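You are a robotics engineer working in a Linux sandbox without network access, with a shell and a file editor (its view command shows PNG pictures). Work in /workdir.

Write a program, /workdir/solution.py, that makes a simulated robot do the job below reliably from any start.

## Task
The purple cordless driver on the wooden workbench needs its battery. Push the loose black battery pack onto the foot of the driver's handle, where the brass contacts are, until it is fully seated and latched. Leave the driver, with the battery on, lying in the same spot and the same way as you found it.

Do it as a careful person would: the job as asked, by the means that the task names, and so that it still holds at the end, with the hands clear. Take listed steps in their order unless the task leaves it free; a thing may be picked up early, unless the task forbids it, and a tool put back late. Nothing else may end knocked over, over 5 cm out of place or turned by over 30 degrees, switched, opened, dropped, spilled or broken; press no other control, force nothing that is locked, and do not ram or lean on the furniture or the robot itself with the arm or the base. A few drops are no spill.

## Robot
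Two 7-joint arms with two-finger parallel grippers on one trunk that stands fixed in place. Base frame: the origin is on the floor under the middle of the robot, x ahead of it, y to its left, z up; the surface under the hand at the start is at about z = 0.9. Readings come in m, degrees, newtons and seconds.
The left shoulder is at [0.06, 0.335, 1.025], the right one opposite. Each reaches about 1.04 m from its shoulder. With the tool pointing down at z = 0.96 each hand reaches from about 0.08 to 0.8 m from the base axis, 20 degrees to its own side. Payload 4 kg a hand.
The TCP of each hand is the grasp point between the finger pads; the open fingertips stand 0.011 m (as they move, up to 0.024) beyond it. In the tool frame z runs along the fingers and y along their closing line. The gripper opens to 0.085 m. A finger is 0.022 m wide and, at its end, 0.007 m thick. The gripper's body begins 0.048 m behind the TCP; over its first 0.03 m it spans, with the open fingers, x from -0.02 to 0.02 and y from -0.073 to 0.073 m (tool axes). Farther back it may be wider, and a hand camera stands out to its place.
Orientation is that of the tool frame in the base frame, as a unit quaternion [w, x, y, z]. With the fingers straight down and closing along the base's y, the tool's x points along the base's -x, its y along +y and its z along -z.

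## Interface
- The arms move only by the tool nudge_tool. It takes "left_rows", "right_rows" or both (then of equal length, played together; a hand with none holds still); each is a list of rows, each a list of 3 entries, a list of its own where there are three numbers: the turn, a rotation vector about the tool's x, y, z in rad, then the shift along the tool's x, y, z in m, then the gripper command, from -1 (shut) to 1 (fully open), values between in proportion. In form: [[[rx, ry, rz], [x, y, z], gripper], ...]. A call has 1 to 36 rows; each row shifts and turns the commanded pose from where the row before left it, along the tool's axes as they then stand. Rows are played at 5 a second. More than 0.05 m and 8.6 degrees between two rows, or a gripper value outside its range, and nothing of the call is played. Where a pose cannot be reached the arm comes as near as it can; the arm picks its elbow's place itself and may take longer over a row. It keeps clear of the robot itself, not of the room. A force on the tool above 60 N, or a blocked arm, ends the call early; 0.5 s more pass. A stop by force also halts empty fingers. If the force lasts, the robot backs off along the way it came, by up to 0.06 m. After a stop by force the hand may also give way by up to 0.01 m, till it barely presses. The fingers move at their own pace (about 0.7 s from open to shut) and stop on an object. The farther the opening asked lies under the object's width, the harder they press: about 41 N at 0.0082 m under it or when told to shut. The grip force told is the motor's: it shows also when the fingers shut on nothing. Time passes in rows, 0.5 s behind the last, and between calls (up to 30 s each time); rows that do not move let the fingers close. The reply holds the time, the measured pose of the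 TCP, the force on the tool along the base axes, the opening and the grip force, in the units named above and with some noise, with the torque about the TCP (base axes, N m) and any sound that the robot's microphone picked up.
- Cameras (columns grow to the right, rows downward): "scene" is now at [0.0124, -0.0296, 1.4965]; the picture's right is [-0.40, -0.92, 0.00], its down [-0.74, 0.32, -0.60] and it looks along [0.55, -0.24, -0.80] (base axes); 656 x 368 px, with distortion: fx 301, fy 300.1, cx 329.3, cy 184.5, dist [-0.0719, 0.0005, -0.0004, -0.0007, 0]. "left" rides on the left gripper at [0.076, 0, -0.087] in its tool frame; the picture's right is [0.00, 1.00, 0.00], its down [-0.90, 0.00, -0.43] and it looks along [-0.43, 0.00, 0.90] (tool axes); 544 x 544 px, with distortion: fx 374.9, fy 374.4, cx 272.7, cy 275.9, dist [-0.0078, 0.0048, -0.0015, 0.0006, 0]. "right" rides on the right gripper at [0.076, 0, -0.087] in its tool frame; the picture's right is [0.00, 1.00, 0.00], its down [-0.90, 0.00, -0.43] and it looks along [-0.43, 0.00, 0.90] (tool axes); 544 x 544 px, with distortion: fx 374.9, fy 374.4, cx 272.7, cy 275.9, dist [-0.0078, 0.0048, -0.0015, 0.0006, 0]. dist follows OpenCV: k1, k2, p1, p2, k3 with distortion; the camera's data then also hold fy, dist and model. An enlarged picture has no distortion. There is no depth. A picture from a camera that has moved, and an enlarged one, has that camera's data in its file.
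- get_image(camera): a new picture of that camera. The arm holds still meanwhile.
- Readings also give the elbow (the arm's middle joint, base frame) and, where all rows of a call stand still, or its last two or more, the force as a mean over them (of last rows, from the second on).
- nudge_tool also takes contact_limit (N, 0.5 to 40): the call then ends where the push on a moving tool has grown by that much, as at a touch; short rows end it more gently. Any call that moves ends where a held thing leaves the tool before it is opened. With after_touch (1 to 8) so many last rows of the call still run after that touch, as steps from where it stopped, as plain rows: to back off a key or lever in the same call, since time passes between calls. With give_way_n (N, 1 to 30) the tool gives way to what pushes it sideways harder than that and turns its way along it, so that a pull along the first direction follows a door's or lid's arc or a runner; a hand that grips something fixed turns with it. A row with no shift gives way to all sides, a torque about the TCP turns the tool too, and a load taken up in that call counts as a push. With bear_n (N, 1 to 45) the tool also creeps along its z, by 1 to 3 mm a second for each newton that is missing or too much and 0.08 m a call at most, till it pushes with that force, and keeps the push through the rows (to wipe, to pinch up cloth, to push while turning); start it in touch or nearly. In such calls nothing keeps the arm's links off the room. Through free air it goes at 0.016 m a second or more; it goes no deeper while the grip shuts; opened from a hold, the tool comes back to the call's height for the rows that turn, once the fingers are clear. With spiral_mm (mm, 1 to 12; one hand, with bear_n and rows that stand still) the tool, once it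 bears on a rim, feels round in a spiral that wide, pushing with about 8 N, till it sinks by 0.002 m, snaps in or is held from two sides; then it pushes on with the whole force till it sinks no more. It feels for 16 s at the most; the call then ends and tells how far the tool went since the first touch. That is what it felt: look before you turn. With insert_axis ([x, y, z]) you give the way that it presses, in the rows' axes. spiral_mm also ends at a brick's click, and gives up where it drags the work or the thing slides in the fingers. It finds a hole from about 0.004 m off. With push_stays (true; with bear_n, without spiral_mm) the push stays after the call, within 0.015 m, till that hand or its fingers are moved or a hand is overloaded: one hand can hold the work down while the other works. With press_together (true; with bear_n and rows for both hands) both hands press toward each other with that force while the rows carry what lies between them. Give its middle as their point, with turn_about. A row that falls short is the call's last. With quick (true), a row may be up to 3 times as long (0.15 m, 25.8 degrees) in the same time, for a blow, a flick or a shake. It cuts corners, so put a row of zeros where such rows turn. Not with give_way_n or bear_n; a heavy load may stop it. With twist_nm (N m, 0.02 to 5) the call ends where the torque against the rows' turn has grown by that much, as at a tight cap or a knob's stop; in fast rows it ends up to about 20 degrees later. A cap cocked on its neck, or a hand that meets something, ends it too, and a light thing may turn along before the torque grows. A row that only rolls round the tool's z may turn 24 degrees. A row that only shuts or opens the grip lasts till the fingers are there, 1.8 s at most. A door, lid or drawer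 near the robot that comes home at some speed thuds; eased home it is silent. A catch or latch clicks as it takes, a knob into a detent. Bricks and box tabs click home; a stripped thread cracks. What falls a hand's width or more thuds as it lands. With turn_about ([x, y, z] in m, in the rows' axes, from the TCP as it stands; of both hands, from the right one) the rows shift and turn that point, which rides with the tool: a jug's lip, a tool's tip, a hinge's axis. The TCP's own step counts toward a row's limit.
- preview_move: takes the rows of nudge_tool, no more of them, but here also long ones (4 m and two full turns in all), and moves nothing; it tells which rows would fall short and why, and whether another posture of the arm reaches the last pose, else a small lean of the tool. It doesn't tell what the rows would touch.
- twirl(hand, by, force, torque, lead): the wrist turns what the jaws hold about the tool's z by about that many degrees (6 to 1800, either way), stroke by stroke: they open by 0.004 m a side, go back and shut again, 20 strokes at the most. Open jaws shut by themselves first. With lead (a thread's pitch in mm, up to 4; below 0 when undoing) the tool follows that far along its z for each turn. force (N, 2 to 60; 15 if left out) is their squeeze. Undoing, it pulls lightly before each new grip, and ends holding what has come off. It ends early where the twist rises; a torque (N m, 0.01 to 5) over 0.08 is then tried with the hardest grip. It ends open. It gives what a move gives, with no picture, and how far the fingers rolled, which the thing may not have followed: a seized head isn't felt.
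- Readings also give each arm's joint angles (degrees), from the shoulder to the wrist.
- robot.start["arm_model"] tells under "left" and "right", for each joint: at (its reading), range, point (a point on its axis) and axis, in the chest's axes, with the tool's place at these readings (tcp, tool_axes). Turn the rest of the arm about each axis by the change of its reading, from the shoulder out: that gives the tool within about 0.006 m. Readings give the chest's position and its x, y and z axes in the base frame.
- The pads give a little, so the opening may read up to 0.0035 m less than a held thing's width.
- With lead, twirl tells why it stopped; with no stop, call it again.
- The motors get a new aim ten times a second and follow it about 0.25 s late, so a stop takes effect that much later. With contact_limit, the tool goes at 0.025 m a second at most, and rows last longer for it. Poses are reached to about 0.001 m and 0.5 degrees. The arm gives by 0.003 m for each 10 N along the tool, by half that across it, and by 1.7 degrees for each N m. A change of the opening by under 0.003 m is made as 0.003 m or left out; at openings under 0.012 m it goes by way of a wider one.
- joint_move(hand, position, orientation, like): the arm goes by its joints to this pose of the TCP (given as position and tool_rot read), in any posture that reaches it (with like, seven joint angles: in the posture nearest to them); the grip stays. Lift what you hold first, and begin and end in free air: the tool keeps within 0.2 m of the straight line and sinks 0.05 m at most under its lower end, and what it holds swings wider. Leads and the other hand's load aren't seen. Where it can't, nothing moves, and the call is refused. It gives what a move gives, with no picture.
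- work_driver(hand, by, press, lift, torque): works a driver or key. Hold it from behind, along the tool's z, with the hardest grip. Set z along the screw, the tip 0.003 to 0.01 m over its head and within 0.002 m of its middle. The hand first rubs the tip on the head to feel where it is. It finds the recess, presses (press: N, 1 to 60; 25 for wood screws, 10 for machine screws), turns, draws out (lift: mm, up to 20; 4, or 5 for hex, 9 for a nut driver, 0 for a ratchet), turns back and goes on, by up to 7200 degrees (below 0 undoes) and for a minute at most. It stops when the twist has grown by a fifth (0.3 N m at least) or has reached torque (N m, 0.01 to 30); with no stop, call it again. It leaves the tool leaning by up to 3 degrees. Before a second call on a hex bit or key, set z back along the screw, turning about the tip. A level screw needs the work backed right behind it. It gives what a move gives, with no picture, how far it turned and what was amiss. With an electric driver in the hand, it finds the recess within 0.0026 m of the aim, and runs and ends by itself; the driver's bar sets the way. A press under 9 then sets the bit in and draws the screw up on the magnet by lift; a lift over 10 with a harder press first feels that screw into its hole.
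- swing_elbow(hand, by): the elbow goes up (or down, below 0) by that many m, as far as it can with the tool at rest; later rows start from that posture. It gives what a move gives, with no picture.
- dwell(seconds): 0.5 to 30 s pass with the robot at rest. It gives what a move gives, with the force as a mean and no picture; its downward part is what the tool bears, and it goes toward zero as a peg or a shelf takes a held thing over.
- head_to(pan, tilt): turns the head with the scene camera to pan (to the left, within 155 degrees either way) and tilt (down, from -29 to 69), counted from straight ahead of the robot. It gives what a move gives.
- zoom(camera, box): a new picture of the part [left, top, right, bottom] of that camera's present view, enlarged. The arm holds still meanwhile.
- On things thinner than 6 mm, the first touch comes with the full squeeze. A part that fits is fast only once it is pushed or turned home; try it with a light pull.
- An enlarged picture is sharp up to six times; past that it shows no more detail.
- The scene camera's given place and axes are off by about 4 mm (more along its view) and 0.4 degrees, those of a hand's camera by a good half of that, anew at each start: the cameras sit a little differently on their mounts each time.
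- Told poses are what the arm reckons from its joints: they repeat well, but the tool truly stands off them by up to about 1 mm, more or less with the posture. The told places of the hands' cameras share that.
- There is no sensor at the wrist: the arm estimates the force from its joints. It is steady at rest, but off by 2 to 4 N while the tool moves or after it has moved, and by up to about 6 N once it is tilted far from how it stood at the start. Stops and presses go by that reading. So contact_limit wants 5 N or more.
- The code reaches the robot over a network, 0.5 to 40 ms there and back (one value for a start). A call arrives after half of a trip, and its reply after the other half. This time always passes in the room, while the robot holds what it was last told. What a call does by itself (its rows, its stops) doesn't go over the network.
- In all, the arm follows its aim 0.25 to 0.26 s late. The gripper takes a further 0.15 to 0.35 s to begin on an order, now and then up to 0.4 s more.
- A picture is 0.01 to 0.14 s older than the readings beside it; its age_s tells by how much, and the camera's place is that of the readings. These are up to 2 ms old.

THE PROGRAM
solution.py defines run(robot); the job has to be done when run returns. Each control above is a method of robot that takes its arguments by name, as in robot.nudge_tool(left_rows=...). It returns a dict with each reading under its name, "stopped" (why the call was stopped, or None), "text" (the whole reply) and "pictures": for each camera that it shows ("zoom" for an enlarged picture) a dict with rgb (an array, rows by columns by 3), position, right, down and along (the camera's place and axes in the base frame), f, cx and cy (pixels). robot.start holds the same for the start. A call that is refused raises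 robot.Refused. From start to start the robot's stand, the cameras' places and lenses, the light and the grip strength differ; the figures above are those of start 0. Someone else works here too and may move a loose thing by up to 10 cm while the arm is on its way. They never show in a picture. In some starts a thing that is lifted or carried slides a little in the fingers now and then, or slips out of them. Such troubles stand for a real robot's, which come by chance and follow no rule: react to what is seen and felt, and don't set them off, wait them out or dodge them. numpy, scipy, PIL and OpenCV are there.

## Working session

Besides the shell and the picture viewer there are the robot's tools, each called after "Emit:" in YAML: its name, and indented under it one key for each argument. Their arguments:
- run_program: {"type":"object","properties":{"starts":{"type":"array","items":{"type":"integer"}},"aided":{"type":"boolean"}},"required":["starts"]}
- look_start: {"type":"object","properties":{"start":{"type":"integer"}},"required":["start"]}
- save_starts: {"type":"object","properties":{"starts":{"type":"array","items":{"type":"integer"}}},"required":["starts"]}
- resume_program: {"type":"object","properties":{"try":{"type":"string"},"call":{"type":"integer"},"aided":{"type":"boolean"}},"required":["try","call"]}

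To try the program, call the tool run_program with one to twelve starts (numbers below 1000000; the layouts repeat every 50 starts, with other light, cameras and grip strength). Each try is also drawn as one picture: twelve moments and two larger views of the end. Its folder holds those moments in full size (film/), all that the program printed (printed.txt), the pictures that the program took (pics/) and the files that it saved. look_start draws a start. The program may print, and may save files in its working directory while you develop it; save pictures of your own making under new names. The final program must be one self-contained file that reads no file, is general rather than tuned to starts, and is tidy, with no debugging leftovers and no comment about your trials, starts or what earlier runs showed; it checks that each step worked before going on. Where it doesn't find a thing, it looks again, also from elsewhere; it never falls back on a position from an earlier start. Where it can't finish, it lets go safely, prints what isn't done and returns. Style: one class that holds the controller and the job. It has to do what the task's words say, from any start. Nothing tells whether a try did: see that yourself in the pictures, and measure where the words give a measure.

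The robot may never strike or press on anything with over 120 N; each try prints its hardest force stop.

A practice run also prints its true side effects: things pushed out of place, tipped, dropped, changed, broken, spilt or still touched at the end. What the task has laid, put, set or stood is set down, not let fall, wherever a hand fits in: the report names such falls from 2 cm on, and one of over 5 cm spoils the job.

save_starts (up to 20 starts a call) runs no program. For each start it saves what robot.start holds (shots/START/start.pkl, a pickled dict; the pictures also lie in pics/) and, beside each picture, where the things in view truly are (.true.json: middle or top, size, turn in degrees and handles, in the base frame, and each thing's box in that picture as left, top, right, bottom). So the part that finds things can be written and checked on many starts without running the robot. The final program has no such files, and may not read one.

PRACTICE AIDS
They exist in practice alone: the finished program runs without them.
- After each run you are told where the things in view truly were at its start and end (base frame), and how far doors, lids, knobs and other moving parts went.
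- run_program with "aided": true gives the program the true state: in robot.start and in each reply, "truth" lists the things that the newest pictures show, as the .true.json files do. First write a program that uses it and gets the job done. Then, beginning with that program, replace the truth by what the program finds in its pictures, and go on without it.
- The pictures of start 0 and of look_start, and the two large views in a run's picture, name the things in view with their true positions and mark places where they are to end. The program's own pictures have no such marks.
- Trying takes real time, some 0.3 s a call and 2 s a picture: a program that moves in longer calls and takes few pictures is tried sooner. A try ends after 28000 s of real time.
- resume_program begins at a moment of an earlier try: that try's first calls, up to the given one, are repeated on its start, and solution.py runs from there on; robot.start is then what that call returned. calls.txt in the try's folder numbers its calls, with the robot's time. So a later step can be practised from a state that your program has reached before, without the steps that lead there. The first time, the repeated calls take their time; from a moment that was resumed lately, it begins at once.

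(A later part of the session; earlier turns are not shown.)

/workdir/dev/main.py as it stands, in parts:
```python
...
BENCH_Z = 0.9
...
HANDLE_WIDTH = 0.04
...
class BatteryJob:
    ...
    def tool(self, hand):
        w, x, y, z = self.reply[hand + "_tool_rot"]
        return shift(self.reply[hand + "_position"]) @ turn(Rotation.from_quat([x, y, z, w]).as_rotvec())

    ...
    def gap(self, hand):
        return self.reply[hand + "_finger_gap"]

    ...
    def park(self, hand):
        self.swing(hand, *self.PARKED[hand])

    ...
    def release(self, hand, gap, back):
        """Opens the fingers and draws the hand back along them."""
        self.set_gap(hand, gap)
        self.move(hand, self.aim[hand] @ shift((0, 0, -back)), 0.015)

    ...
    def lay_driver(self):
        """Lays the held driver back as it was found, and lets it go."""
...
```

```bash
cd /workdir && wc -l dev/main.py dev/main_v2.py && sed -n 1,420p dev/main.py
```

```text
  814 dev/main.py
  639 dev/main_v2.py
 1453 total
"""Pushes the battery pack onto the foot of the cordless driver.

The right hand fetches the pack. The left hand takes the driver by its handle and raises the foot a little,
while the driver's head stays on the bench. The right camera measures both the pack and the foot, the hands
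press them together until the latch snaps, and the driver is laid back where it was.
"""
import itertools

import cv2
import numpy as np
from scipy.ndimage import gaussian_filter1d, map_coordinates
from scipy.optimize import least_squares
from scipy.spatial.transform import Rotation

UP = np.array([0.0, 0.0, 1.0])
BENCH_Z = 0.9
FULL_GAP = 0.085
ARM_REACH = 0.722

# A part is a rounded box: (colour, centre, size, radius of its edges).
# The pack's axes: from its middle, x toward the release tabs, z out of the label.
PACK_SIZE = np.array([0.09, 0.06, 0.042])
LAMPS = [(-0.0148 + 0.0126 * k, -0.0143, 0.0219) for k in (-1, 0, 1)]
PACK = [("black", (0, 0, 0), PACK_SIZE, 0.0054)] + [("green", lamp, (0.0095, 0.0055, 0), 0) for lamp in LAMPS]

# The driver's axes: from the middle contact, x toward the chuck, z up the handle; y points down as it lies.
DRIVER_RADIUS = 0.028
HANDLE_WIDTH = 0.04
HEAD_AXIS = np.array([0.0, 0.0, 0.142])
TRIGGER = (0.0212, 0, 0.0957)
CONTACTS = [("brass", (0, 0.01 * k, 0), (0.0121, 0.0041, 0), 0) for k in (-1, 0, 1)]
FOOT = [("purple", (0, 0, 0.0123), (0.075, 0.056, 0.016), 0.005),
        ("plate", (0, 0, 0.0018), (0.06, 0.044, 0.003), 0.0015)] + CONTACTS
DRIVER = [FOOT[0],
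          ("black", (-0.008, 0, 0.067), (HANDLE_WIDTH, 0.029, 0.1), 0.0104),
          ("yellow", TRIGGER, (0.0154, 0.0147, 0.0233), 0.004),
          ("purple", (0.007, 0, HEAD_AXIS[2]), (0.17, 0.056, 0.056), DRIVER_RADIUS)]


class Trouble(Exception):
    """A step did not work."""


def unit(vector):
    return np.asarray(vector, float) / np.linalg.norm(vector)


def bearing(vector):
    return np.arctan2(vector[1], vector[0])


def pose_of(point, z, x):
    """The pose at a point with the given z axis, and with its x axis as near to x as can be."""
    z = unit(z)
    x = unit(np.asarray(x, float) - z * np.dot(x, z))
    pose = np.eye(4)
    pose[:3] = np.column_stack([x, np.cross(z, x), z, point])
    return pose


def shift(vector):
    pose = np.eye(4)
    pose[:3, 3] = vector
    return pose


def turn(rotvec, about=(0.0, 0.0, 0.0)):
    pose = np.eye(4)
    pose[:3, :3] = Rotation.from_rotvec(rotvec).as_matrix()
    pose[:3, 3] = about - pose[:3, :3] @ about
    return pose


def inverse(pose):
    return np.linalg.inv(pose)


def place(pose, points):
    return np.asarray(points) @ pose[:3, :3].T + pose[:3, 3]


def between(a, b):
    """The shift and the rotation vector from pose a to pose b, in a's axes."""
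    step = inverse(a) @ b
    return step[:3, 3], Rotation.from_matrix(step[:3, :3]).as_rotvec()


def close_to(a, b, distance, degrees):
    offset, rotvec = between(a, b)
    return np.linalg.norm(offset) < distance and np.linalg.norm(rotvec) < np.radians(degrees)


def lattice(xs, ys, zs):
    return np.array(list(itertools.product(xs, ys, zs)), float)


SEATED = pose_of((0, 0, -PACK_SIZE[2] / 2), (0, 0, -1), (-1, 0, 0))


def project(picture, points):
    """The pixels of base-frame points in an enlarged picture."""
    rays = np.asarray(points) - picture["position"]
    scale = picture["f"] / np.maximum(rays @ picture["along"], 1e-3)
    return np.stack([scale * (rays @ picture["right"]) + picture["cx"],
                     scale * (rays @ picture["down"]) + picture["cy"]], axis=-1)


def on_plane(picture, pixel, point, normal):
    """Where a pixel's line of sight meets a plane."""
    ray = (picture["along"] * picture["f"] + picture["right"] * (pixel[0] - picture["cx"])
           + picture["down"] * (pixel[1] - picture["cy"]))
    return picture["position"] + ray * np.dot(point - picture["position"], normal) / np.dot(ray, normal)


def channels(picture):
    return cv2.GaussianBlur(picture["rgb"].astype(np.float32), (0, 0), 0.8).transpose(2, 0, 1)


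def colour_masks(picture):
    r, g, b = channels(picture)
    level = np.maximum(np.maximum(r, g), b) + 12
    black = (r < 0.68 * np.percentile(r, 75)) & (np.abs(r - b) < 0.3 * level)
    purple = np.minimum(b - g, (r + b) / 2 - g) > 0.08 * level
    green = (g - np.maximum(r, b) > 0.08 * level) & (g > 140)
    return {"purple": purple, "not purple": ~purple, "black": black, "not black": ~black,
            "green": green, "not green": ~green, "yellow": (2 * g - r - b > 0.25 * level) & (r > 0.85 * g)}


def contrast_maps(picture):
    """For each colour, a map that is higher on it than on what lies round it."""
    r, g, b = channels(picture)
    return {"purple": b - g + 0.1 * r, "green": g - 0.5 * (r + b), "brass": r - b,
            "yellow": g - b, "black": 0.4 * b - r, "plate": g - 2 * b}


def blobs(mask):
    """The middles of a mask's largest patches."""
    count, _, stats, middles = cv2.connectedComponentsWithStats(mask.astype(np.uint8))
    order = sorted(range(1, count), key=lambda k: -stats[k, cv2.CC_STAT_AREA])
    return [middles[k] for k in order[:25] if stats[k, cv2.CC_STAT_AREA] >= 3]


def likeness(picture, masks, poses, marks):
    """For each pose, how well the picture shows the marks: (colour, points in the thing's axes)."""
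    height, width = picture["rgb"].shape[:2]
    score = np.ones(len(poses))
    for colour, points in marks:
        seen = np.einsum("nij,kj->nki", poses[:, :3, :3], np.asarray(points)) + poses[:, None, :3, 3]
        u, v = np.rint(project(picture, seen)).astype(int).transpose(2, 0, 1)
        inside = (u >= 0) & (u < width) & (v >= 0) & (v < height)
        hits = masks[colour][np.clip(v, 0, height - 1), np.clip(u, 0, width - 1)]
        score *= np.where(inside, hits, 0.5).mean(axis=1)
    return score


def search(picture, lying, colour, anchors, marks):
    """Tries a lying thing at every turn round each patch of its telling colour. Returns the likeliest pose."""
    masks = colour_masks(picture)
    turned = np.array([turn(UP * angle) @ lying for angle in np.radians(np.arange(0, 360, 4))])
    best, best_score = None, 0.25
    for pixel, anchor in itertools.product(blobs(masks[colour]), anchors):
        spot = on_plane(picture, pixel, place(lying, anchor), UP)
        poses = turned.copy()
        poses[:, :3, 3] = spot - turned[:, :3, :3] @ anchor
        scores = likeness(picture, masks, poses, marks)
        if scores.max() > best_score:
            tied = np.flatnonzero(scores > scores.max() - 0.02)
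            facing = poses[tied, :3, 0]
            best, best_score = poses[tied[np.argmax(facing @ facing.mean(axis=0))]], scores.max()
    return best


def outline(parts, eye):
    """Points on the parts' outlines as seen from eye, the outward and the running direction there, and the colour."""
    rows = []
    for colour, centre, size, radius in parts:
        core = np.maximum(np.asarray(size) / 2 - radius, 0.0)
        for axis, side_i, side_j in itertools.product(np.flatnonzero(core > 1e-4), (-1, 1), (-1, 1)):
            along, across_i, across_j = np.roll(np.eye(3), -axis, axis=0) * [[1], [side_i], [side_j]]
            edge = centre + core * (across_i + across_j)
            sight = np.array([across_i, across_j]) @ (eye - edge)
            slant = np.arccos(min(1.0, radius / np.linalg.norm(sight)))
            for angle in np.arctan2(sight[1], sight[0]) + np.array([-slant, slant]):
                if np.cos(angle) > 0 and np.sin(angle) > 0:
                    outward = np.cos(angle) * across_i + np.sin(angle) * across_j
                    stations = np.linspace(-0.8, 0.8, max(4, int(core[axis] / 0.001))) * core[axis]
                    rows += [(edge + radius * outward + t * along, outward, along, colour) for t in stations]
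    return [np.array(column) for column in zip(*rows)]


def find_edges(picture, maps, pose, parts, reach):
    """Looks across the expected outline, reach (m) to each side, for where the parts' colours end."""
    eye = place(inverse(pose), picture["position"])
    points, outward, along, colours = outline(parts, eye)
    pixels = project(picture, place(pose, points))
    tangents = project(picture, place(pose, points + 1e-4 * along)) - pixels
    tangents /= np.linalg.norm(tangents, axis=1, keepdims=True) + 1e-12
    normals = tangents[:, ::-1] * [1, -1]
    outside = project(picture, place(pose, points + 1e-4 * outward)) - pixels
    normals *= np.sign(np.sum(normals * outside, axis=1, keepdims=True))
    scale = picture["f"] / np.linalg.norm(eye - points.mean(axis=0))
    half = int(max(3, reach * scale)) + 3
    offsets = np.arange(-half, half + 1)
    grid = (pixels[:, None, None] + offsets[:, None, None] * normals[:, None, None]
            + np.arange(-2, 3)[:, None] * tangents[:, None, None])
    drop = np.zeros((len(points), len(offsets)))
    for colour in set(colours):
        mine = colours == colour
        profile = map_coordinates(maps[colour], [grid[mine, ..., 1], grid[mine, ..., 0]], order=1, mode="nearest")
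        drop[mine] = -gaussian_filter1d(profile.mean(axis=2), 1.0, axis=1, order=1)
    best = 2 + np.argmax(drop[:, 2:-2], axis=1)
    before, peak, after = (drop[np.arange(len(points)), best + k] for k in (-1, 0, 1))
    found = offsets[best] + 0.5 * (after - before) / np.maximum(2 * peak - before - after, 1e-6)
    height, width = picture["rgb"].shape[:2]
    in_view = ((pixels > 3) & (pixels < [width - 4, height - 4])).all(axis=1)
    good = in_view & (peak > 1.2) & (peak >= before) & (peak >= after)
    return points[good], (pixels + found[:, None] * normals)[good], normals[good], scale, in_view.sum()


def fit_outline(picture, pose, parts, doubt, reaches, start=None):
    """Refines a pose that may be off by doubt (m along its axes, then degrees about them).

    Returns the pose and the share of the outline in view that the picture bears out."""
    maps = contrast_maps(picture)
    doubt = np.concatenate([doubt[:3], np.radians(doubt[3:])])
    state = np.zeros(6) if start is None else np.concatenate(between(pose, start)) / doubt

    def posed(values):
        return pose @ shift(values[:3] * doubt[:3]) @ turn(values[3:] * doubt[3:])

    def misses(values):
        return np.sum((project(picture, place(posed(values), points)) - pixels) * normals, axis=1)

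    def costs(values):
        miss = misses(values) / max(0.6, 0.12 * reach * scale)
        return np.concatenate([np.sign(miss) * np.sqrt(np.log1p(miss * miss)), values])

    for reach in reaches:
        points, pixels, normals, scale, in_view = find_edges(picture, maps, posed(state), parts, reach)
        if len(points) < 20:
            return pose, 0.0
        state = least_squares(costs, state, max_nfev=25).x
    return posed(state), np.sum(np.abs(misses(state)) < max(1.5, 0.0004 * scale)) / in_view


def onto_bench(picture, pose, height):
    """Moves a pose along the camera's view, the way its place is least sure, till it has this height over the bench."""
    return shift(picture["along"] * (BENCH_Z + height - pose[2, 3]) / picture["along"][2]) @ pose


def find_pack(picture):
    """The pose of the pack where it lies label up on the bench, or None."""
    lying = shift(UP * (BENCH_Z + PACK_SIZE[2] / 2))
    marks = [("green", LAMPS),
             ("black", lattice((-0.037, 0.012, 0.025, 0.037), (-0.022, -0.003, 0.022), [0.021])),
             ("not black", np.vstack([lattice((-0.08, 0.08), (-0.02, 0, 0.02), [0]),
                                      lattice((-0.03, 0, 0.03), (-0.065, 0.065), [0])]))]
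    pose = search(picture, lying, "green", LAMPS, marks)
    if pose is None:
        return None
    pose, share = fit_outline(picture, pose, PACK, (0.005, 0.005, 0.003, 0.05, 0.05, 5), (0.006, 0.003, 0.0015, 0.001))
    return onto_bench(picture, pose, PACK_SIZE[2] / 2) if share > 0.6 else None


def find_tumbled_pack(picture, like=None):
    """The pose of the pack where it lies on a side, an end or its label, or None.

    The label is where it is on the pose like, else where the lamps show, else on the face that is turned away."""
    fits = []
    for axis in range(3):
        lying = shift(UP * (BENCH_Z + PACK_SIZE[axis] / 2))
        lying[:3, :3] = np.roll(np.eye(3), 2 - axis, axis=0)
        inside = lattice(*np.outer(PACK_SIZE, (-0.35, 0, 0.35)))
        ring = np.roll(lattice((-1, 0, 1), (-1, 0, 1), [0]), axis + 1, axis=1) * (PACK_SIZE / 2 + 0.035)
        pose = search(picture, lying, "black", [np.zeros(3)], [("black", inside), ("not black", ring[ring.any(axis=1)])])
        if pose is not None:
            doubt = np.concatenate([(0.005, 0.005, 0.005), np.where(np.arange(3) == axis, 8, 0.05)])
            pose, share = fit_outline(picture, pose, PACK[:1], doubt, (0.012, 0.006, 0.003, 0.0015, 0.001))
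            fits.append((share, onto_bench(picture, pose, PACK_SIZE[axis] / 2)))
    share, pose = max(fits, key=lambda fit: fit[0], default=(0, None))
    if share < 0.6:
        return None
    flips = np.array([pose] + [pose @ turn(np.pi * axis) for axis in np.eye(3)])
    if like is not None:
        return min(flips, key=lambda flip: np.linalg.norm(between(like, flip)[1]))
    lit = likeness(picture, colour_masks(picture), flips, [("green", LAMPS)])
    return flips[np.argmax(lit if lit.max() > 0.5 else flips[:, :3, 2] @ (pose[:3, 3] - picture["position"]))]


def find_driver(picture):
    """The pose of the driver where it lies on its side on the bench, or None."""
    lying = pose_of(UP * (BENCH_Z + DRIVER_RADIUS), (0, 1, 0), (1, 0, 0))
    marks = [("purple", lattice((-0.04, -0.02, 0, 0.02, 0.04, 0.055), [-0.01], (0.13, 0.152))),
             ("purple", lattice((-0.025, -0.012, 0, 0.012, 0.025), [-0.026], [0.012])),
             ("black", lattice((-0.018, 0), [-0.012], (0.06, 0.08, 0.1))),
             ("not purple", lattice((-0.09, 0.1), [0], (0.03, 0.08, 0.142)))]
    pose = search(picture, lying, "yellow", [TRIGGER], marks)
    if pose is None:
        return None
    pose, share = fit_outline(picture, pose, DRIVER, (0.005, 0.003, 0.005, 0.05, 5, 0.05), (0.008, 0.004, 0.002, 0.001))
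    return onto_bench(picture, pose, DRIVER_RADIUS) if share > 0.4 else None


def find_held_pack(picture, expected):
    """The pose of the pack between the fingers, where it may have slid or swung from the expected one, or None."""
    masks = colour_masks(picture)
    guesses = []
    for pixel, sink, swing in itertools.product(blobs(masks["green"])[:5], np.arange(-0.032, 0.013, 0.004),
                                                np.radians(np.arange(-40, 41, 5))):
        guess = expected @ shift((0, 0, sink)) @ turn((0, swing, 0))
        lamp = place(guess, LAMPS[1])
        guess = shift(on_plane(picture, pixel, lamp, guess[:3, 2]) - lamp) @ guess
        if abs(between(expected, guess)[0][1]) < 0.005:
            guesses.append(guess)
    if not guesses:
        return None
    lit = lattice((-0.0043, 0, 0.0043), (-0.0024, 0, 0.0024), [0])
    dark = np.vstack([lattice((-0.0053, 0.0053), (-0.002, 0, 0.002), [0]), lattice((-0.004, 0.004), (-0.0032, 0.0032), [0])])
    scores = likeness(picture, masks, np.array(guesses), [("green", np.vstack([lit + lamp for lamp in LAMPS])),
                                                          ("not green", np.vstack([dark + lamp for lamp in LAMPS]))])
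    fits = []
    for k in np.argsort(-scores)[:8]:
        fits.append(fit_outline(picture, guesses[k], PACK, (0.005, 0.003, 0.005, 1.5, 10, 1.5),
                                (0.005, 0.003, 0.0015, 0.0008, 0.0005)))
        if fits[-1][1] > 0.65:
            break
    pose, share = max(fits, key=lambda fit: fit[1])
    return pose if share > 0.5 else None


def find_foot(picture, expected):
    """The pose of the held driver, measured on the sole of its foot, or None."""
    steps = np.arange(-80, 81) * 0.0005
    u, v = project(picture, place(expected, lattice(steps, steps, [0]))).T
    sole = map_coordinates(contrast_maps(picture)["brass"], [v, u], order=1, mode="nearest").reshape(len(steps), -1)
    x, y = np.meshgrid(steps[56:-56], steps[44:-44], indexing="ij")
    stripes = sum((np.abs(x - centre[0]) < size[0] / 2) & (np.abs(y - centre[1]) < size[1] / 2)
                  for _, centre, size, _ in CONTACTS)
    match = cv2.matchTemplate(sole, stripes.astype(np.float32), cv2.TM_CCOEFF_NORMED)
    i, j = np.unravel_index(np.argmax(match), match.shape)
    guess = expected @ shift((steps[i] - x[0, 0], steps[j] - y[0, 0], 0))
    pose, share = fit_outline(picture, guess, FOOT, (0.005, 0.005, 0.005, 5, 3, 2), (0.002, 0.0015, 0.0008, 0.0005))
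    return pose if share > 0.6 else None


def pack_is_seated(picture, driver):
    seat = driver @ SEATED
    pose, share = fit_outline(picture, seat, PACK[:1], (0.003, 0.001, 0.003, 1, 3, 1), (0.005, 0.002, 0.001))
    return share > 0.4 and close_to(seat, pose, 0.006, 5)


class BatteryJob:
    TRIES = 5
    RAISE = np.radians(17)
    PARKED = {"left": (pose_of((0.42, 0.38, 1.15), -UP, (0, -1, 0)), [0, 10, 0, 80, 0, 90, 90]),
              "right": (pose_of((0.42, -0.4, 1.15), -UP, (0.3, 1, 0)), [0, 10, 0, 80, 0, 90, 70])}
    STRAIGHT = (pose_of((0.66, -0.16, 1.03), (0.81, 0.31, -0.5), UP), [-3, 24, -19, 114, 5, -16, 5])
    ROLLED = (pose_of((0.62, -0.2, 1.035), (0.66, 0.73, -0.19), (-0.7, 0.68, 0.19)), [-38, 42, -38, 120, 70, -50, 65])
    CLEARANCE = 0.025
    HANDLE_GRASP = shift((-0.008, -0.003, 0.057)) @ turn((np.radians(27), 0, 0)) @ pose_of((0, 0, 0), (0, 1, 0), UP)

    def __init__(self, robot):
        self.robot = robot
        self.reply = robot.start
        self.aim = {hand: self.tool(hand) for hand in self.PARKED}
        self.grip = {hand: 1.0 for hand in self.PARKED}
        self.lenses = dict(robot.start["pictures"])
        self.mounts = {hand: inverse(self.tool(hand)) @ pose_of(lens["position"], lens["along"], lens["right"])
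                       for hand, lens in self.lenses.items() if hand in self.PARKED}
        self.found_at = None
        self.free_spot = None
        self.pack_in_hand = None
        self.driver_in_hand = None
        self.waiting = None
        self.latched = False

    # Moving

    def tool(self, hand):
        w, x, y, z = self.reply[hand + "_tool_rot"]
        return shift(self.reply[hand + "_position"]) @ turn(Rotation.from_quat([x, y, z, w]).as_rotvec())

    def force(self, hand):
        return np.array(self.reply[hand + "_ft_force"])

    def gap(self, hand):
        return self.reply[hand + "_finger_gap"]

    def shoulder(self, hand):
        return np.add(self.robot.start["chest position"], self.robot.start["arm_model"][hand]["point"][1])

    def arm_line(self, hand, pose):
        """From the shoulder to the wrist, with the tool at this pose."""
        model = self.robot.start["arm_model"][hand]
        return place(pose, (0, 0, -np.linalg.norm(np.subtract(model["tcp"], model["point"][5])))) - self.shoulder(hand)

    def stretch(self, hand, pose):
        return np.linalg.norm(self.arm_line(hand, pose))

    def play(self, goals, step, **options):
        """Takes the hands' aims straight to their goals, step (m) a row. Returns whether all rows were played."""
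        ways = {hand: between(self.aim[hand], goal) for hand, goal in goals.items()}
        count = max(max(np.linalg.norm(offset) / step, np.linalg.norm(rotvec) / min(0.14, 5 * step), 1)
                    for offset, rotvec in ways.values())
        count = int(np.ceil(count))
        for first in range(0, count, 36):
            rows = {hand + "_rows": [[(rotvec / count).tolist(),
                                      (turn(-rotvec * k / count)[:3, :3] @ offset / count).tolist(), self.grip[hand]]
                                     for k in range(first, min(first + 36, count))]
                    for hand, (offset, rotvec) in ways.items()}
            self.reply = self.robot.nudge_tool(**rows, **options)
            if self.reply["stopped"]:
                self.aim.update({hand: self.tool(hand) for hand in goals})
                return False
        self.aim.update(goals)
        return True

    def move(self, hand, goal, step=0.03, **options):
        if not self.play({hand: goal}, step, **options) or not close_to(self.tool(hand), goal, 0.015, 5):
            self.aim[hand] = self.tool(hand)
```

```bash
cd /workdir && sed -n 420,820p dev/main.py
```

```text
            self.aim[hand] = self.tool(hand)
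            raise Trouble(f"the {hand} hand did not get where it should ({self.reply['stopped']})")

    def steer(self, hand, goal):
        """The aim that takes the hand's measured pose most of the way to the goal."""
        offset, rotvec = between(self.tool(hand), goal)
        return self.aim[hand] @ shift(0.7 * offset) @ turn(0.7 * rotvec)

    def settle(self, hand, goal, distance, degrees):
        for _ in range(5):
            if close_to(self.tool(hand), goal, distance, degrees):
                return
            self.play({hand: self.steer(hand, goal)}, 0.005)

    def wait(self):
        self.reply = self.robot.dwell(seconds=0.5)

    def set_gap(self, hand, gap):
        self.grip[hand] = 2 * gap / FULL_GAP - 1
        self.reply = self.robot.nudge_tool(**{hand + "_rows": [[[0, 0, 0], [0, 0, 0], self.grip[hand]]]})

    def swing(self, hand, pose, posture):
        """Goes through free air to a pose, arriving in about the given posture."""
        x, y, z, w = Rotation.from_matrix(pose[:3, :3]).as_quat().tolist()
        self.reply = self.robot.joint_move(hand=hand, position=pose[:3, 3].tolist(),
                                           orientation=[w, x, y, z], like=posture)
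        self.aim[hand] = self.tool(hand)
        if self.reply["stopped"]:
            raise Trouble(f"the {hand} arm was stopped ({self.reply['stopped']})")

    def park(self, hand):
        self.swing(hand, *self.PARKED[hand])

    # Looking

    def look(self, camera, point=None, radius=None):
        """An enlarged picture of what lies within radius of a point, or of the camera's whole view."""
        lens = dict(self.lenses[camera])
        if camera in self.mounts:
            self.wait()
            lens.update(zip(("right", "down", "along", "position"), (self.tool(camera) @ self.mounts[camera])[:3].T))
        size = np.array(lens["rgb"].shape[1::-1], float)
        middle, half = size / 2, size / 2
        if point is not None:
            wanted = lens["f"] * radius / np.dot(point - lens["position"], lens["along"])
            half = half * np.clip(wanted / half[1], 1 / 6, 1)
            middle = np.clip(project(lens, point), half, size - half)
        box = np.rint([*(middle - half), *(middle + half)]).astype(int).tolist()
        return self.robot.zoom(camera=camera, box=box)["pictures"]["zoom"]

    def survey(self, finder):
        """Searches the bench with the head camera. Returns the pose that the finder gives, or None."""
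        for x, y, radius in ((0.7, 0, 0.25), (0.6, -0.25, 0.2), (0.85, 0.2, 0.2), (0.45, -0.45, 0.2), (0.9, -0.15, 0.2)):
            spot = np.array([x, y, BENCH_Z])
            sight = spot - self.lenses["scene"]["position"]
            self.reply = self.robot.head_to(pan=float(np.degrees(bearing(sight))),
                                            tilt=float(np.degrees(np.arcsin(-unit(sight)[2]))))
            self.wait()
            self.lenses["scene"] = self.robot.get_image(camera="scene")["pictures"]["scene"]
            pose = finder(self.look("scene", spot, radius))
            if pose is not None:
                return pose
        return None

    def take(self, hand, finder, pose, grasp_for):
        """Follows a thing with the hand's camera and grips it. Returns its pose."""
        self.move(hand, shift(0.02 * UP) @ grasp_for(pose) @ shift((0, 0, -0.13)))
        for _ in range(6):
            seen = finder(self.look(hand))
            if seen is None:
                self.move(hand, shift(0.04 * UP) @ grasp_for(pose) @ shift((0, 0, -0.2)))
                seen = finder(self.look(hand))
            if seen is None:
                break
            pose, grasp = seen, grasp_for(seen)
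            ready = grasp @ shift((0, 0, -0.07))
            if close_to(self.tool(hand), ready, 0.008, 4):
                self.move(hand, ready, 0.01)
                self.move(hand, grasp, 0.005, contact_limit=14)
                self.set_gap(hand, 0)
                return pose
            self.move(hand, ready, 0.02, contact_limit=20)
        raise Trouble(f"the {hand} camera lost sight of what the hand was to take")

    def release(self, hand, gap, back):
        """Opens the fingers and draws the hand back along them."""
        self.set_gap(hand, gap)
        self.move(hand, self.aim[hand] @ shift((0, 0, -back)), 0.015)

    # The pack

    def pack_grasp(self, pack):
        """A grip across the pack's width, leaning as far as the arm's reach asks for."""
        for lean in np.radians(np.arange(45, 66, 2)):
            grasp = pack @ pose_of((-0.018, 0, 0.009), (np.sin(lean), 0, -np.cos(lean)), UP)
            if self.stretch("right", shift(0.07 * UP) @ grasp) < ARM_REACH:
                break
        return grasp

    def swing_upright(self, pose):
        """Swings the right hand to a pose in which it points about down, with its wrist unwound."""
        heading = bearing(self.arm_line("right", pose))
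        roll = bearing(turn(-UP * heading)[:3, :3] @ pose[:3, 0])
        self.swing("right", pose, [float(np.degrees(heading)), 20, 0, 85, 0, 75, float(np.degrees(roll))])

    def set_pack_down(self, attitude):
        """Stands the held pack on the free spot, turned as in the pose attitude, and lets it go."""
        corners = lattice(*np.outer(PACK_SIZE, (-0.5, 0.5))) @ attitude[:3, :3].T
        pack = shift(self.free_spot[:3, 3] - attitude[:3, 3] - corners[:, 2].min() * UP) @ attitude
        self.carry(shift(0.03 * UP) @ pack, 0.02)
        self.play({"right": pack @ inverse(self.pack_in_hand)}, 0.005, contact_limit=8)
        self.pack_in_hand = None
        self.release("right", self.gap("right") + 0.014, 0.1)

    def turn_pack(self, pack):
        """Takes a pack that lies amiss from above, and lays it on the free spot a step nearer to how it should lie."""
        label_up, label_down = pack[2, 2] > 0.7, pack[2, 2] < -0.7
        lead, lean = ((0, -1, 0), 0) if label_up else ((1, 0, 0), 78) if label_down else ((0, 0, 1), 50)

        def grasp_for(pose):
            ahead = pose[:3, :3] @ lead
            top = pose[:3, 3] + (np.abs(pose[2, :3]) @ PACK_SIZE / 2 - 0.012) * UP
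            return pose_of(top + 0.015 * ahead, -UP, ahead) if label_down else pose_of(top, -UP, np.cross(UP, ahead))

        def finder(picture):
            return find_pack(picture) if label_up else find_tumbled_pack(picture, pack)

        self.set_gap("right", FULL_GAP)
        self.swing_upright(shift(0.15 * UP) @ grasp_for(pack))
        pack = self.take("right", finder, pack, grasp_for)
        if self.gap("right") < PACK_SIZE[2] - 0.007:
            raise Trouble("the pack is not in the hand")
        self.pack_in_hand = inverse(self.tool("right")) @ pack
        self.carry(shift(0.08 * UP) @ pack, 0.02)
        along, inward = self.free_spot[:3, 0], -self.free_spot[:3, 1]
        turned = turn(UP * (bearing(inward) - bearing(pack[:3, :3] @ lead)), pack[:3, 3]) @ pack
        turned[:3, 3] = [*self.free_spot[:2, 3], pack[2, 3] + 0.08]
        self.swing_upright(turned @ inverse(self.pack_in_hand))
        self.set_pack_down(turn(along * np.radians(lean)) @ turned)
        self.park("right")

    def ready_pack(self):
        """Finds the pack and sees to it that it lies label up, with its tail toward the right arm."""
        for _ in range(5):
            pack = self.survey(find_pack)
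            if pack is None:
                pack = self.survey(find_tumbled_pack)
            if pack is None:
                raise Trouble("the pack is not to be seen")
            line = self.arm_line("right", pose_of(pack[:3, 3] + 0.02 * UP, -UP, (1, 0, 0)))
            askew = np.degrees(bearing(turn(-UP * bearing(line))[:3, :3] @ pack[:3, 0]))
            if pack[2, 2] > 0.7 and (-20 < askew < 45 or np.linalg.norm(line) > ARM_REACH - 0.04):
                return pack
            self.turn_pack(pack)
        raise Trouble("the pack could not be turned the right way up")

    def held_pack(self):
        """Measures anew where the pack is in the right hand. Returns whether it has slid."""
        picture = self.look("right")
        expected = self.tool("right") @ self.pack_in_hand
        pack = find_held_pack(picture, expected)
        if pack is None or not -0.007 < self.gap("right") - PACK_SIZE[1] < 0.012:
            raise Trouble("the pack does not sit right in the hand")
        self.pack_in_hand = inverse(self.tool("right")) @ pack
        return not close_to(expected, pack, 0.0015, 1.5)

    def carry(self, pack, step):
        self.move("right", pack @ inverse(self.pack_in_hand), step)

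    def beside_foot(self, driver):
        """The pose of the held pack from which the right camera sees the foot past it."""
        eye = place(inverse(self.pack_in_hand), self.mounts["right"][:3, 3])
        nose, top = PACK_SIZE[0] / 2, PACK_SIZE[2] / 2
        hidden = eye[0] + (nose - eye[0]) * (eye[2] + top + self.CLEARANCE) / (eye[2] - top)
        return driver @ shift((hidden + 0.035, 0, -self.CLEARANCE)) @ SEATED

    def fetch_pack(self, driver):
        """Takes the pack, rolls it onto its side and waits with it near where the foot will be."""
        pack = self.ready_pack()
        self.set_gap("right", FULL_GAP)
        pack = self.take("right", find_pack, pack, self.pack_grasp)
        self.pack_in_hand = inverse(self.tool("right")) @ pack
        self.held_pack()
        self.carry(shift(0.072 * UP) @ pack, 0.02)
        self.swing("right", *self.STRAIGHT)
        held = self.swung(driver)
        self.waiting = shift(0.045 * UP + 0.04 * held[:3, 0]) @ self.beside_foot(held) @ inverse(self.pack_in_hand)
        self.swing("right", *self.ROLLED)
        self.move("right", self.waiting, 0.02)
        self.held_pack()

    # The driver

    def within_reach(self, driver):
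        while self.stretch("left", driver @ self.HANDLE_GRASP) > ARM_REACH - 0.005:
            driver = shift(-0.002 * unit(self.arm_line("left", driver @ self.HANDLE_GRASP) * [1, 1, 0])) @ driver
        return driver

    def raised(self, driver):
        """The lying driver, rolled about its head so that a hand fits round the foot."""
        return self.within_reach(driver @ turn((-self.RAISE, 0, 0), HEAD_AXIS))

    def swung(self, driver):
        """The raised driver, swung half across the left arm, where two wrist joints share the push."""
        raised = swung = self.raised(driver)
        for _ in range(3):
            swing = bearing(self.arm_line("left", swung @ self.HANDLE_GRASP)) + np.radians(46) - bearing(driver[:3, 2])
            swung = self.within_reach(turn(UP * swing, place(raised, self.HANDLE_GRASP[:3, 3])) @ raised)
        return swung

    def check_driver_held(self):
        if abs(self.gap("left") - HANDLE_WIDTH) > 0.005:
            raise Trouble("the driver's handle is not in the hand")

    def take_driver(self, driver):
        """Takes the driver by its handle and raises its foot. Returns how it lay."""
        self.set_gap("left", 0.07)
        driver = self.take("left", find_driver, driver, lambda pose: pose @ self.HANDLE_GRASP)
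        self.check_driver_held()
        if self.found_at is None:
            self.found_at = driver
        self.driver_in_hand = inverse(self.tool("left")) @ driver
        self.move("left", self.raised(driver) @ self.HANDLE_GRASP, 0.012)
        return driver

    def present_foot(self, driver):
        holding = self.swung(driver) @ self.HANDLE_GRASP
        self.move("left", holding, 0.012)
        self.settle("left", holding, 0.003, 2)

    def lay_driver(self):
        """Lays the held driver back as it was found, and lets it go."""
        grasp = inverse(self.driver_in_hand)
        if close_to(grasp, self.HANDLE_GRASP, 0.008, 5):
            grasp = self.HANDLE_GRASP
        self.move("left", self.raised(self.found_at) @ self.HANDLE_GRASP, 0.012)
        self.play({"left": shift(0.001 * UP) @ self.found_at @ grasp}, 0.006, contact_limit=20)
        self.driver_in_hand = None
        self.release("left", 0.065, 0.14)

    def check_result(self):
        picture = self.look("left")
        driver = find_driver(picture)
        if driver is None or not close_to(driver, self.found_at, 0.012, 5):
            raise Trouble("the driver does not lie as it was found")
        self.latched = pack_is_seated(picture, driver)
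        if not self.latched:
            raise Trouble("the pack is not on the foot")

    # Both together

    def measure_foot(self):
        """Holds the pack beside the foot, where the right camera sees both, and measures the driver in the hand."""
        self.check_driver_held()
        for aside in (0, 0.025):
            driver = self.tool("left") @ self.driver_in_hand
            self.carry(shift(aside * driver[:3, 0]) @ self.beside_foot(driver), 0.02)
            driver = find_foot(self.look("right", driver[:3, 3], 0.05 + aside), driver)
            if driver is not None:
                self.driver_in_hand = inverse(self.tool("left")) @ driver
                return
            self.held_pack()
        raise Trouble("the foot is not to be seen")

    def line_up(self, offset):
        """Brings the pack before the foot, square to it and all but touching."""
        self.carry(self.tool("left") @ self.driver_in_hand @ shift((0, 0, -self.CLEARANCE)) @ SEATED, 0.02)
        self.held_pack()
        for _ in range(3):
            poised = self.tool("left") @ self.driver_in_hand @ shift((*offset, -0.002)) @ SEATED
            self.carry(poised, 0.005)
            self.settle("right", poised @ inverse(self.pack_in_hand), 0.0006, 0.5)
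            if not self.held_pack():
                return
            self.move("right", shift(0.01 * poised[:3, 2]) @ self.aim["right"], 0.005)

    def press(self, axis):
        """Presses the pack and the foot together, each hand holding its line. Returns whether the latch snapped."""
        aims = dict(self.aim)
        left, right = self.tool("left"), self.tool("right")
        unloaded = self.force("right")

        def advance(hand, start):
            return np.dot(self.tool(hand)[:3, 3] - start[:3, 3], axis)

        for _ in range(35):
            goals = {"left": self.steer("left", left),
                     "right": self.steer("right", shift((advance("right", right) + 0.002) * axis) @ right)}
            played = self.play(goals, 0.005)
            snapped = "snap" in self.reply["text"]
            if snapped or not played or np.dot(unloaded - self.force("right"), axis) > 52 or advance("left", left) > 0.008:
                break
        closed = advance("right", right) - advance("left", left)
        self.play({"left": aims["left"], "right": shift(closed * axis) @ aims["right"]}, 0.006)
        return snapped

    def holds(self, axis):
        """Tries the pack with a light pull."""
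        def apart():
            return np.dot(self.tool("left")[:3, 3] - self.tool("right")[:3, 3], axis)

        aim, before = self.aim["right"], apart()
        self.play({"right": shift(-0.007 * axis) @ aim}, 0.003)
        fast = apart() - before < 0.004
        if fast:
            self.play({"right": shift(-0.001 * axis) @ aim}, 0.003)
        return fast

    def mate(self):
        for offset in ((0, 0), (0, 0), (0.0015, 0), (-0.0015, 0), (0, 0.0015), (0, -0.0015)):
            self.measure_foot()
            self.line_up(offset)
            axis = (self.tool("left") @ self.driver_in_hand)[:3, 2]
            self.latched = self.press(axis)
            self.check_driver_held()
            self.latched = self.holds(axis)
            if self.latched:
                return
            self.move("right", shift(-0.02 * axis) @ self.aim["right"], 0.006)
            self.held_pack()
        raise Trouble("the pack did not latch")

    def leave_foot(self):
        """Takes the right hand away from the foot, with the pack only if that is still loose."""
        if self.latched or self.gap("right") < PACK_SIZE[2] - 0.007:
            self.pack_in_hand = None
            self.release("right", 0.074, 0.09)
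        else:
            self.move("right", shift(0.06 * UP) @ self.aim["right"], 0.015)
        self.move("right", shift(0.04 * UP) @ self.waiting)

    # The job

    def work(self):
        self.park("left")
        self.park("right")
        driver = self.survey(find_driver)
        if driver is None:
            raise Trouble("the driver is not to be seen")
        if self.found_at is None:
            self.free_spot = pose_of(place(driver, (0.14, DRIVER_RADIUS, 0.055)), UP, -driver[:3, 0])
        if self.latched:
            self.take_driver(driver)
        else:
            self.fetch_pack(driver)
            self.present_foot(self.take_driver(driver))
            self.mate()
            self.leave_foot()
        self.lay_driver()
        self.check_result()

    def clear_left(self):
        if self.driver_in_hand is not None and self.gap("left") > HANDLE_WIDTH - 0.01:
            self.lay_driver()
        else:
            self.driver_in_hand = None
            self.release("left", 0.07, 0.05)
        self.park("left")

    def clear_right(self):
        if self.waiting is not None:
            self.waiting = None
            self.move("right", self.ROLLED[0])
            self.move("right", self.STRAIGHT[0])
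        elif self.tool("right")[2, 3] < BENCH_Z + 0.09:
            self.pack_in_hand = None
            self.release("right", FULL_GAP, 0.1)
        if self.pack_in_hand is not None and self.gap("right") > PACK_SIZE[2] - 0.007:
            flat = pose_of(self.free_spot[:3, 3] + 0.1 * UP, UP, self.free_spot[:3, 0])
            self.swing_upright(flat @ inverse(self.pack_in_hand))
            self.set_pack_down(flat)
        self.pack_in_hand = None

    def let_go(self):
        """Lays down whatever the hands hold and takes them away, each as far as it can."""
        for step in [self.leave_foot] * (self.waiting is not None) + [self.clear_left, self.clear_right]:
            try:
                step()
            except (Trouble, self.robot.Refused) as trouble:
                print(f"While letting go: {trouble}")

    def run(self):
        for _ in range(self.TRIES):
            try:
                self.work()
                print("Done: the pack is latched and the driver lies as it was found.")
                return
            except (Trouble, self.robot.Refused) as trouble:
                print(f"Letting go, because {trouble}")
                self.let_go()
        print("Not done: " + ("the driver may not lie as it was found." if self.latched else "the pack is not latched."))


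def run(robot):
    BatteryJob(robot).run()
```

```bash
cd /workdir && cat dev/wrap.py; echo ------; cat dev/inject.py; echo ------; cat dev/e1.py; echo -----; cat dev/sumry.py; ls runs | tail -5
```

```text
import pickle as _pickle, traceback as _tb, time as _time
_log = open("log.txt", "w")
def LOG(*a):
    print(*a, file=_log, flush=True)
np.set_printoptions(precision=4, suppress=True, linewidth=200)
class _Spy:
    def __init__(s, robot):
        s._r = robot; s.start = robot.start; s.Refused = robot.Refused; s.n = 0; s.last = robot.start
    def __getattr__(s, name):
        def call(**kw):
            s.n += 1
            o = getattr(s._r, name)(**kw)
            if name == "zoom":
                _pickle.dump(dict(pic=o["pictures"]["zoom"], truth=o.get("truth"), cam=kw["camera"],
                                  last={k: v for k, v in s.last.items() if k not in ("pictures", "truth")}), open("z%03d.pkl" % s.n, "wb"))
                LOG("  #%d zoom" % s.n, kw["camera"], [(t["name"][:3], t["centre"], t["yaw"], t["tilt"]) for t in o.get("truth", []) if t["name"] in ("battery pack", "cordless driver")])
            elif name in ("nudge_tool", "joint_move", "swing_elbow"):
                hs = [h for h in ("left", "right") if h + "_rows" in kw or kw.get("hand") == h]
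                ex = [l for l in o["text"].split("\n") if not l.startswith(("time_s", "left", "right", "chest", "head"))]
                LOG("#%d %.1f" % (s.n, o["time_s"]), *["%s %s g%.1f F%s q%s" % (h[0], o[h + "_position"], 1000 * o[h + "_finger_gap"], np.round(o[h + "_ft_force"]).astype(int).tolist(), np.round(o[h + "_joint angles"]).astype(int).tolist() if len(hs) == 1 else "") for h in hs], o["stopped"] or "", ex or "")
            if "leant" in o.get("text", ""): print("LEANT", s.n, [l for l in o["text"].split("\n") if "leant" in l])
            if "left_position" in o: s.last = o
            return o
        return call
def _trace(name):
    f = globals()[name]
    def g(*a, **k):
        r = f(*a, **k)
        if name == "fit_outline":
            d = between(a[1], r[0]); LOG("      fit %.2f" % r[1], (d[0] * 1000).round(1), np.degrees(d[1]).round(1))
        else:
            LOG("    " + name, None if r is None else (r[:3, 3], round(float(np.degrees(np.arctan2(r[1, 0], r[0, 0]))), 1)))
        return r
    globals()[name] = g
for _n in ("fit_outline", "find_pack", "find_driver", "find_held_pack", "find_foot", "find_tumbled_pack"):
    _trace(_n)
_press = BatteryJob.press
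def _p(self, axis):
    f0 = self.force("right"); play = self.play; hist = []
    D = self.tool("left") @ self.driver_in_hand
    def pl(*b, **c):
        r = play(*b, **c); df = (f0 - self.force("right")) @ D[:3, :3]
        o, t = between(self.tool("left") @ self.driver_in_hand @ SEATED, self.tool("right") @ self.pack_in_hand)
        LOG("      F", df.round(0), "rel", (o * 1000).round(1), np.degrees(t).round(1))
        hist.append((round(float(df[2]), 1), "snap" in self.reply["text"])); return r
    self.play = pl
    try: r = _press(self, axis)
    finally: del self.play
    i = [j for j, h in enumerate(hist) if h[1]]
    msg = "PRESS %s %s" % ("snap" if i else "NONE", [h[0] for h in hist[max(0, i[0] - 1):i[0] + 1]] if i else max(h[0] for h in hist))
    print(msg); LOG(msg); return r
BatteryJob.press = _p
_holds = BatteryJob.holds
def _ho(self, axis):
    play = self.play; f0 = self.force("right"); d0 = self.tool("left")[:3, 3] - self.tool("right")[:3, 3]
    def pl(*b, **c):
        r = play(*b, **c); LOG("      pull %.1f N, %.1f mm" % ((self.force("right") - f0) @ axis, 1000 * (self.tool("left")[:3, 3] - self.tool("right")[:3, 3] - d0) @ axis)); return r
    self.play = pl
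    try: r = _holds(self, axis)
    finally: del self.play
    if not r: print("NOT HOLDING")
    return r
BatteryJob.holds = _ho
_held = BatteryJob.held_pack
def _h(self, *a, **k):
    b = self.pack_in_hand; r = _held(self, *a, **k); d = between(b, self.pack_in_hand)
    LOG("    SLID", (d[0] * 1000).round(1), np.degrees(d[1]).round(1))
    self._nh = getattr(self, "_nh", 0) + 1
    if self._nh > 1 and np.linalg.norm(d[0]) > 0.003 or np.linalg.norm(d[1]) > 0.04: print("SLID", (d[0] * 1000).round(1), np.degrees(d[1]).round(1))
    return r
BatteryJob.held_pack = _h
_run = run
def run(robot):
    try:
        _run(_Spy(robot))
    except Exception:
        LOG(_tb.format_exc()); print(_tb.format_exc().strip().split("\n")[-1])
------


import zlib as _z
def _drop(self, hand="right"):
    g = self.grip[hand]; self.set_gap(hand, FULL_GAP)
    self.play({hand: self.aim[hand] @ shift((0, 0, -0.05))}, 0.03); self.wait(); self.set_gap(hand, 0)
def _once(name, when, before=False):
    f = getattr(BatteryJob, name); n = [0]
    def g(self, *a, **k):
        n[0] += 1
        if before and n[0] == when[0]: print("INJECT before", name, when[0]); when[1](self)
        r = f(self, *a, **k)
        if not before and n[0] == when[0]: print("INJECT after", name, when[0]); when[1](self)
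        return r
    setattr(BatteryJob, name, g)
_run2 = run
def run(robot):
    PLAN(robot)
    _run2(robot)
------
def PLAN(robot):
    k = _z.crc32(robot.start["pictures"]["scene"]["rgb"].tobytes()) % 4
    [lambda: _once("swing", (3, _drop)), lambda: _once("swing", (4, _drop)), lambda: _once("measure_foot", (1, _drop)), lambda: _once("held_pack", (2, _drop))][k]()
-----
import sys,glob,re
for run in sum([sorted(glob.glob(a),key=lambda r:(r[:8],int(r.split('start')[1]))) for a in sys.argv[1:]],[]):
    L=open(run+'/log.txt').read().split('\n')
    fits=[l.split()[1] for i,l in enumerate(L[:-1]) if l.startswith('      fit') and L[i+1].startswith('    find')]
    gap=[re.search(r' g([\d.]+)',L[i-2]+L[i-3]+L[i-4]) for i,l in enumerate(L) if l.startswith('    find_held')]
    F=[l.strip() for i,l in enumerate(L) if l.startswith('      F') and 'snap' in L[i-1]]
    mx=max([max(abs(int(v)) for v in m.split(',')) for l in L if l.startswith('#') and ' q r ' not in l for m in re.findall(r'F\[([^\]]*)\]',l)] or [0])
    print(run[5:],'fits',' '.join(f[1:] for f in fits),'| g',gap[0].group(1) if gap and gap[0] else '', '| maxF',mx,'|',F[:1],[l.strip()[5:] for l in L if 'pull' in l][:1])
026_start25
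026_start26
026_start27
026_start28
026_start29
```

```bash
cd /workdir && python - <<'E'
import re
s=open('dev/main.py').read()
s=s.replace('''        if self.driver_in_hand is not None and self.gap("left") > HANDLE_WIDTH - 0.01:
            self.lay_driver()
        else:
            self.driver_in_hand = None
            self.release("left", 0.07, 0.05)
        self.park("left")
''','''        if self.driver_in_hand is not None and self.gap("left") > HANDLE_WIDTH - 0.01:
            self.lay_driver()
        elif self.tool("left")[2, 3] < BENCH_Z + 0.13:
            self.release("left", 0.07, 0.12)
        self.driver_in_hand = None
        self.park("left")
''')
s=s.replace('''        for step in [self.leave_foot] * (self.waiting is not None) + [self.clear_left, self.clear_right]:
            try:
''','''        for step in (self.leave_foot, self.clear_left, self.clear_right):
            try:
''')
s=s.replace('''        """Takes the right hand away from the foot, with the pack only if that is still loose."""
        if self.latched''','''        """Takes the right hand away from the foot, with the pack only if that is still loose."""
        if self.waiting is None or self.pack_in_hand is None:
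            return
        if self.latched''')
open('dev/main.py','w').write(s)
E
cat dev/main.py dev/wrap.py > solution.py && python -c "import ast;ast.parse(open('solution.py').read())"
```

```text
(no output)
```

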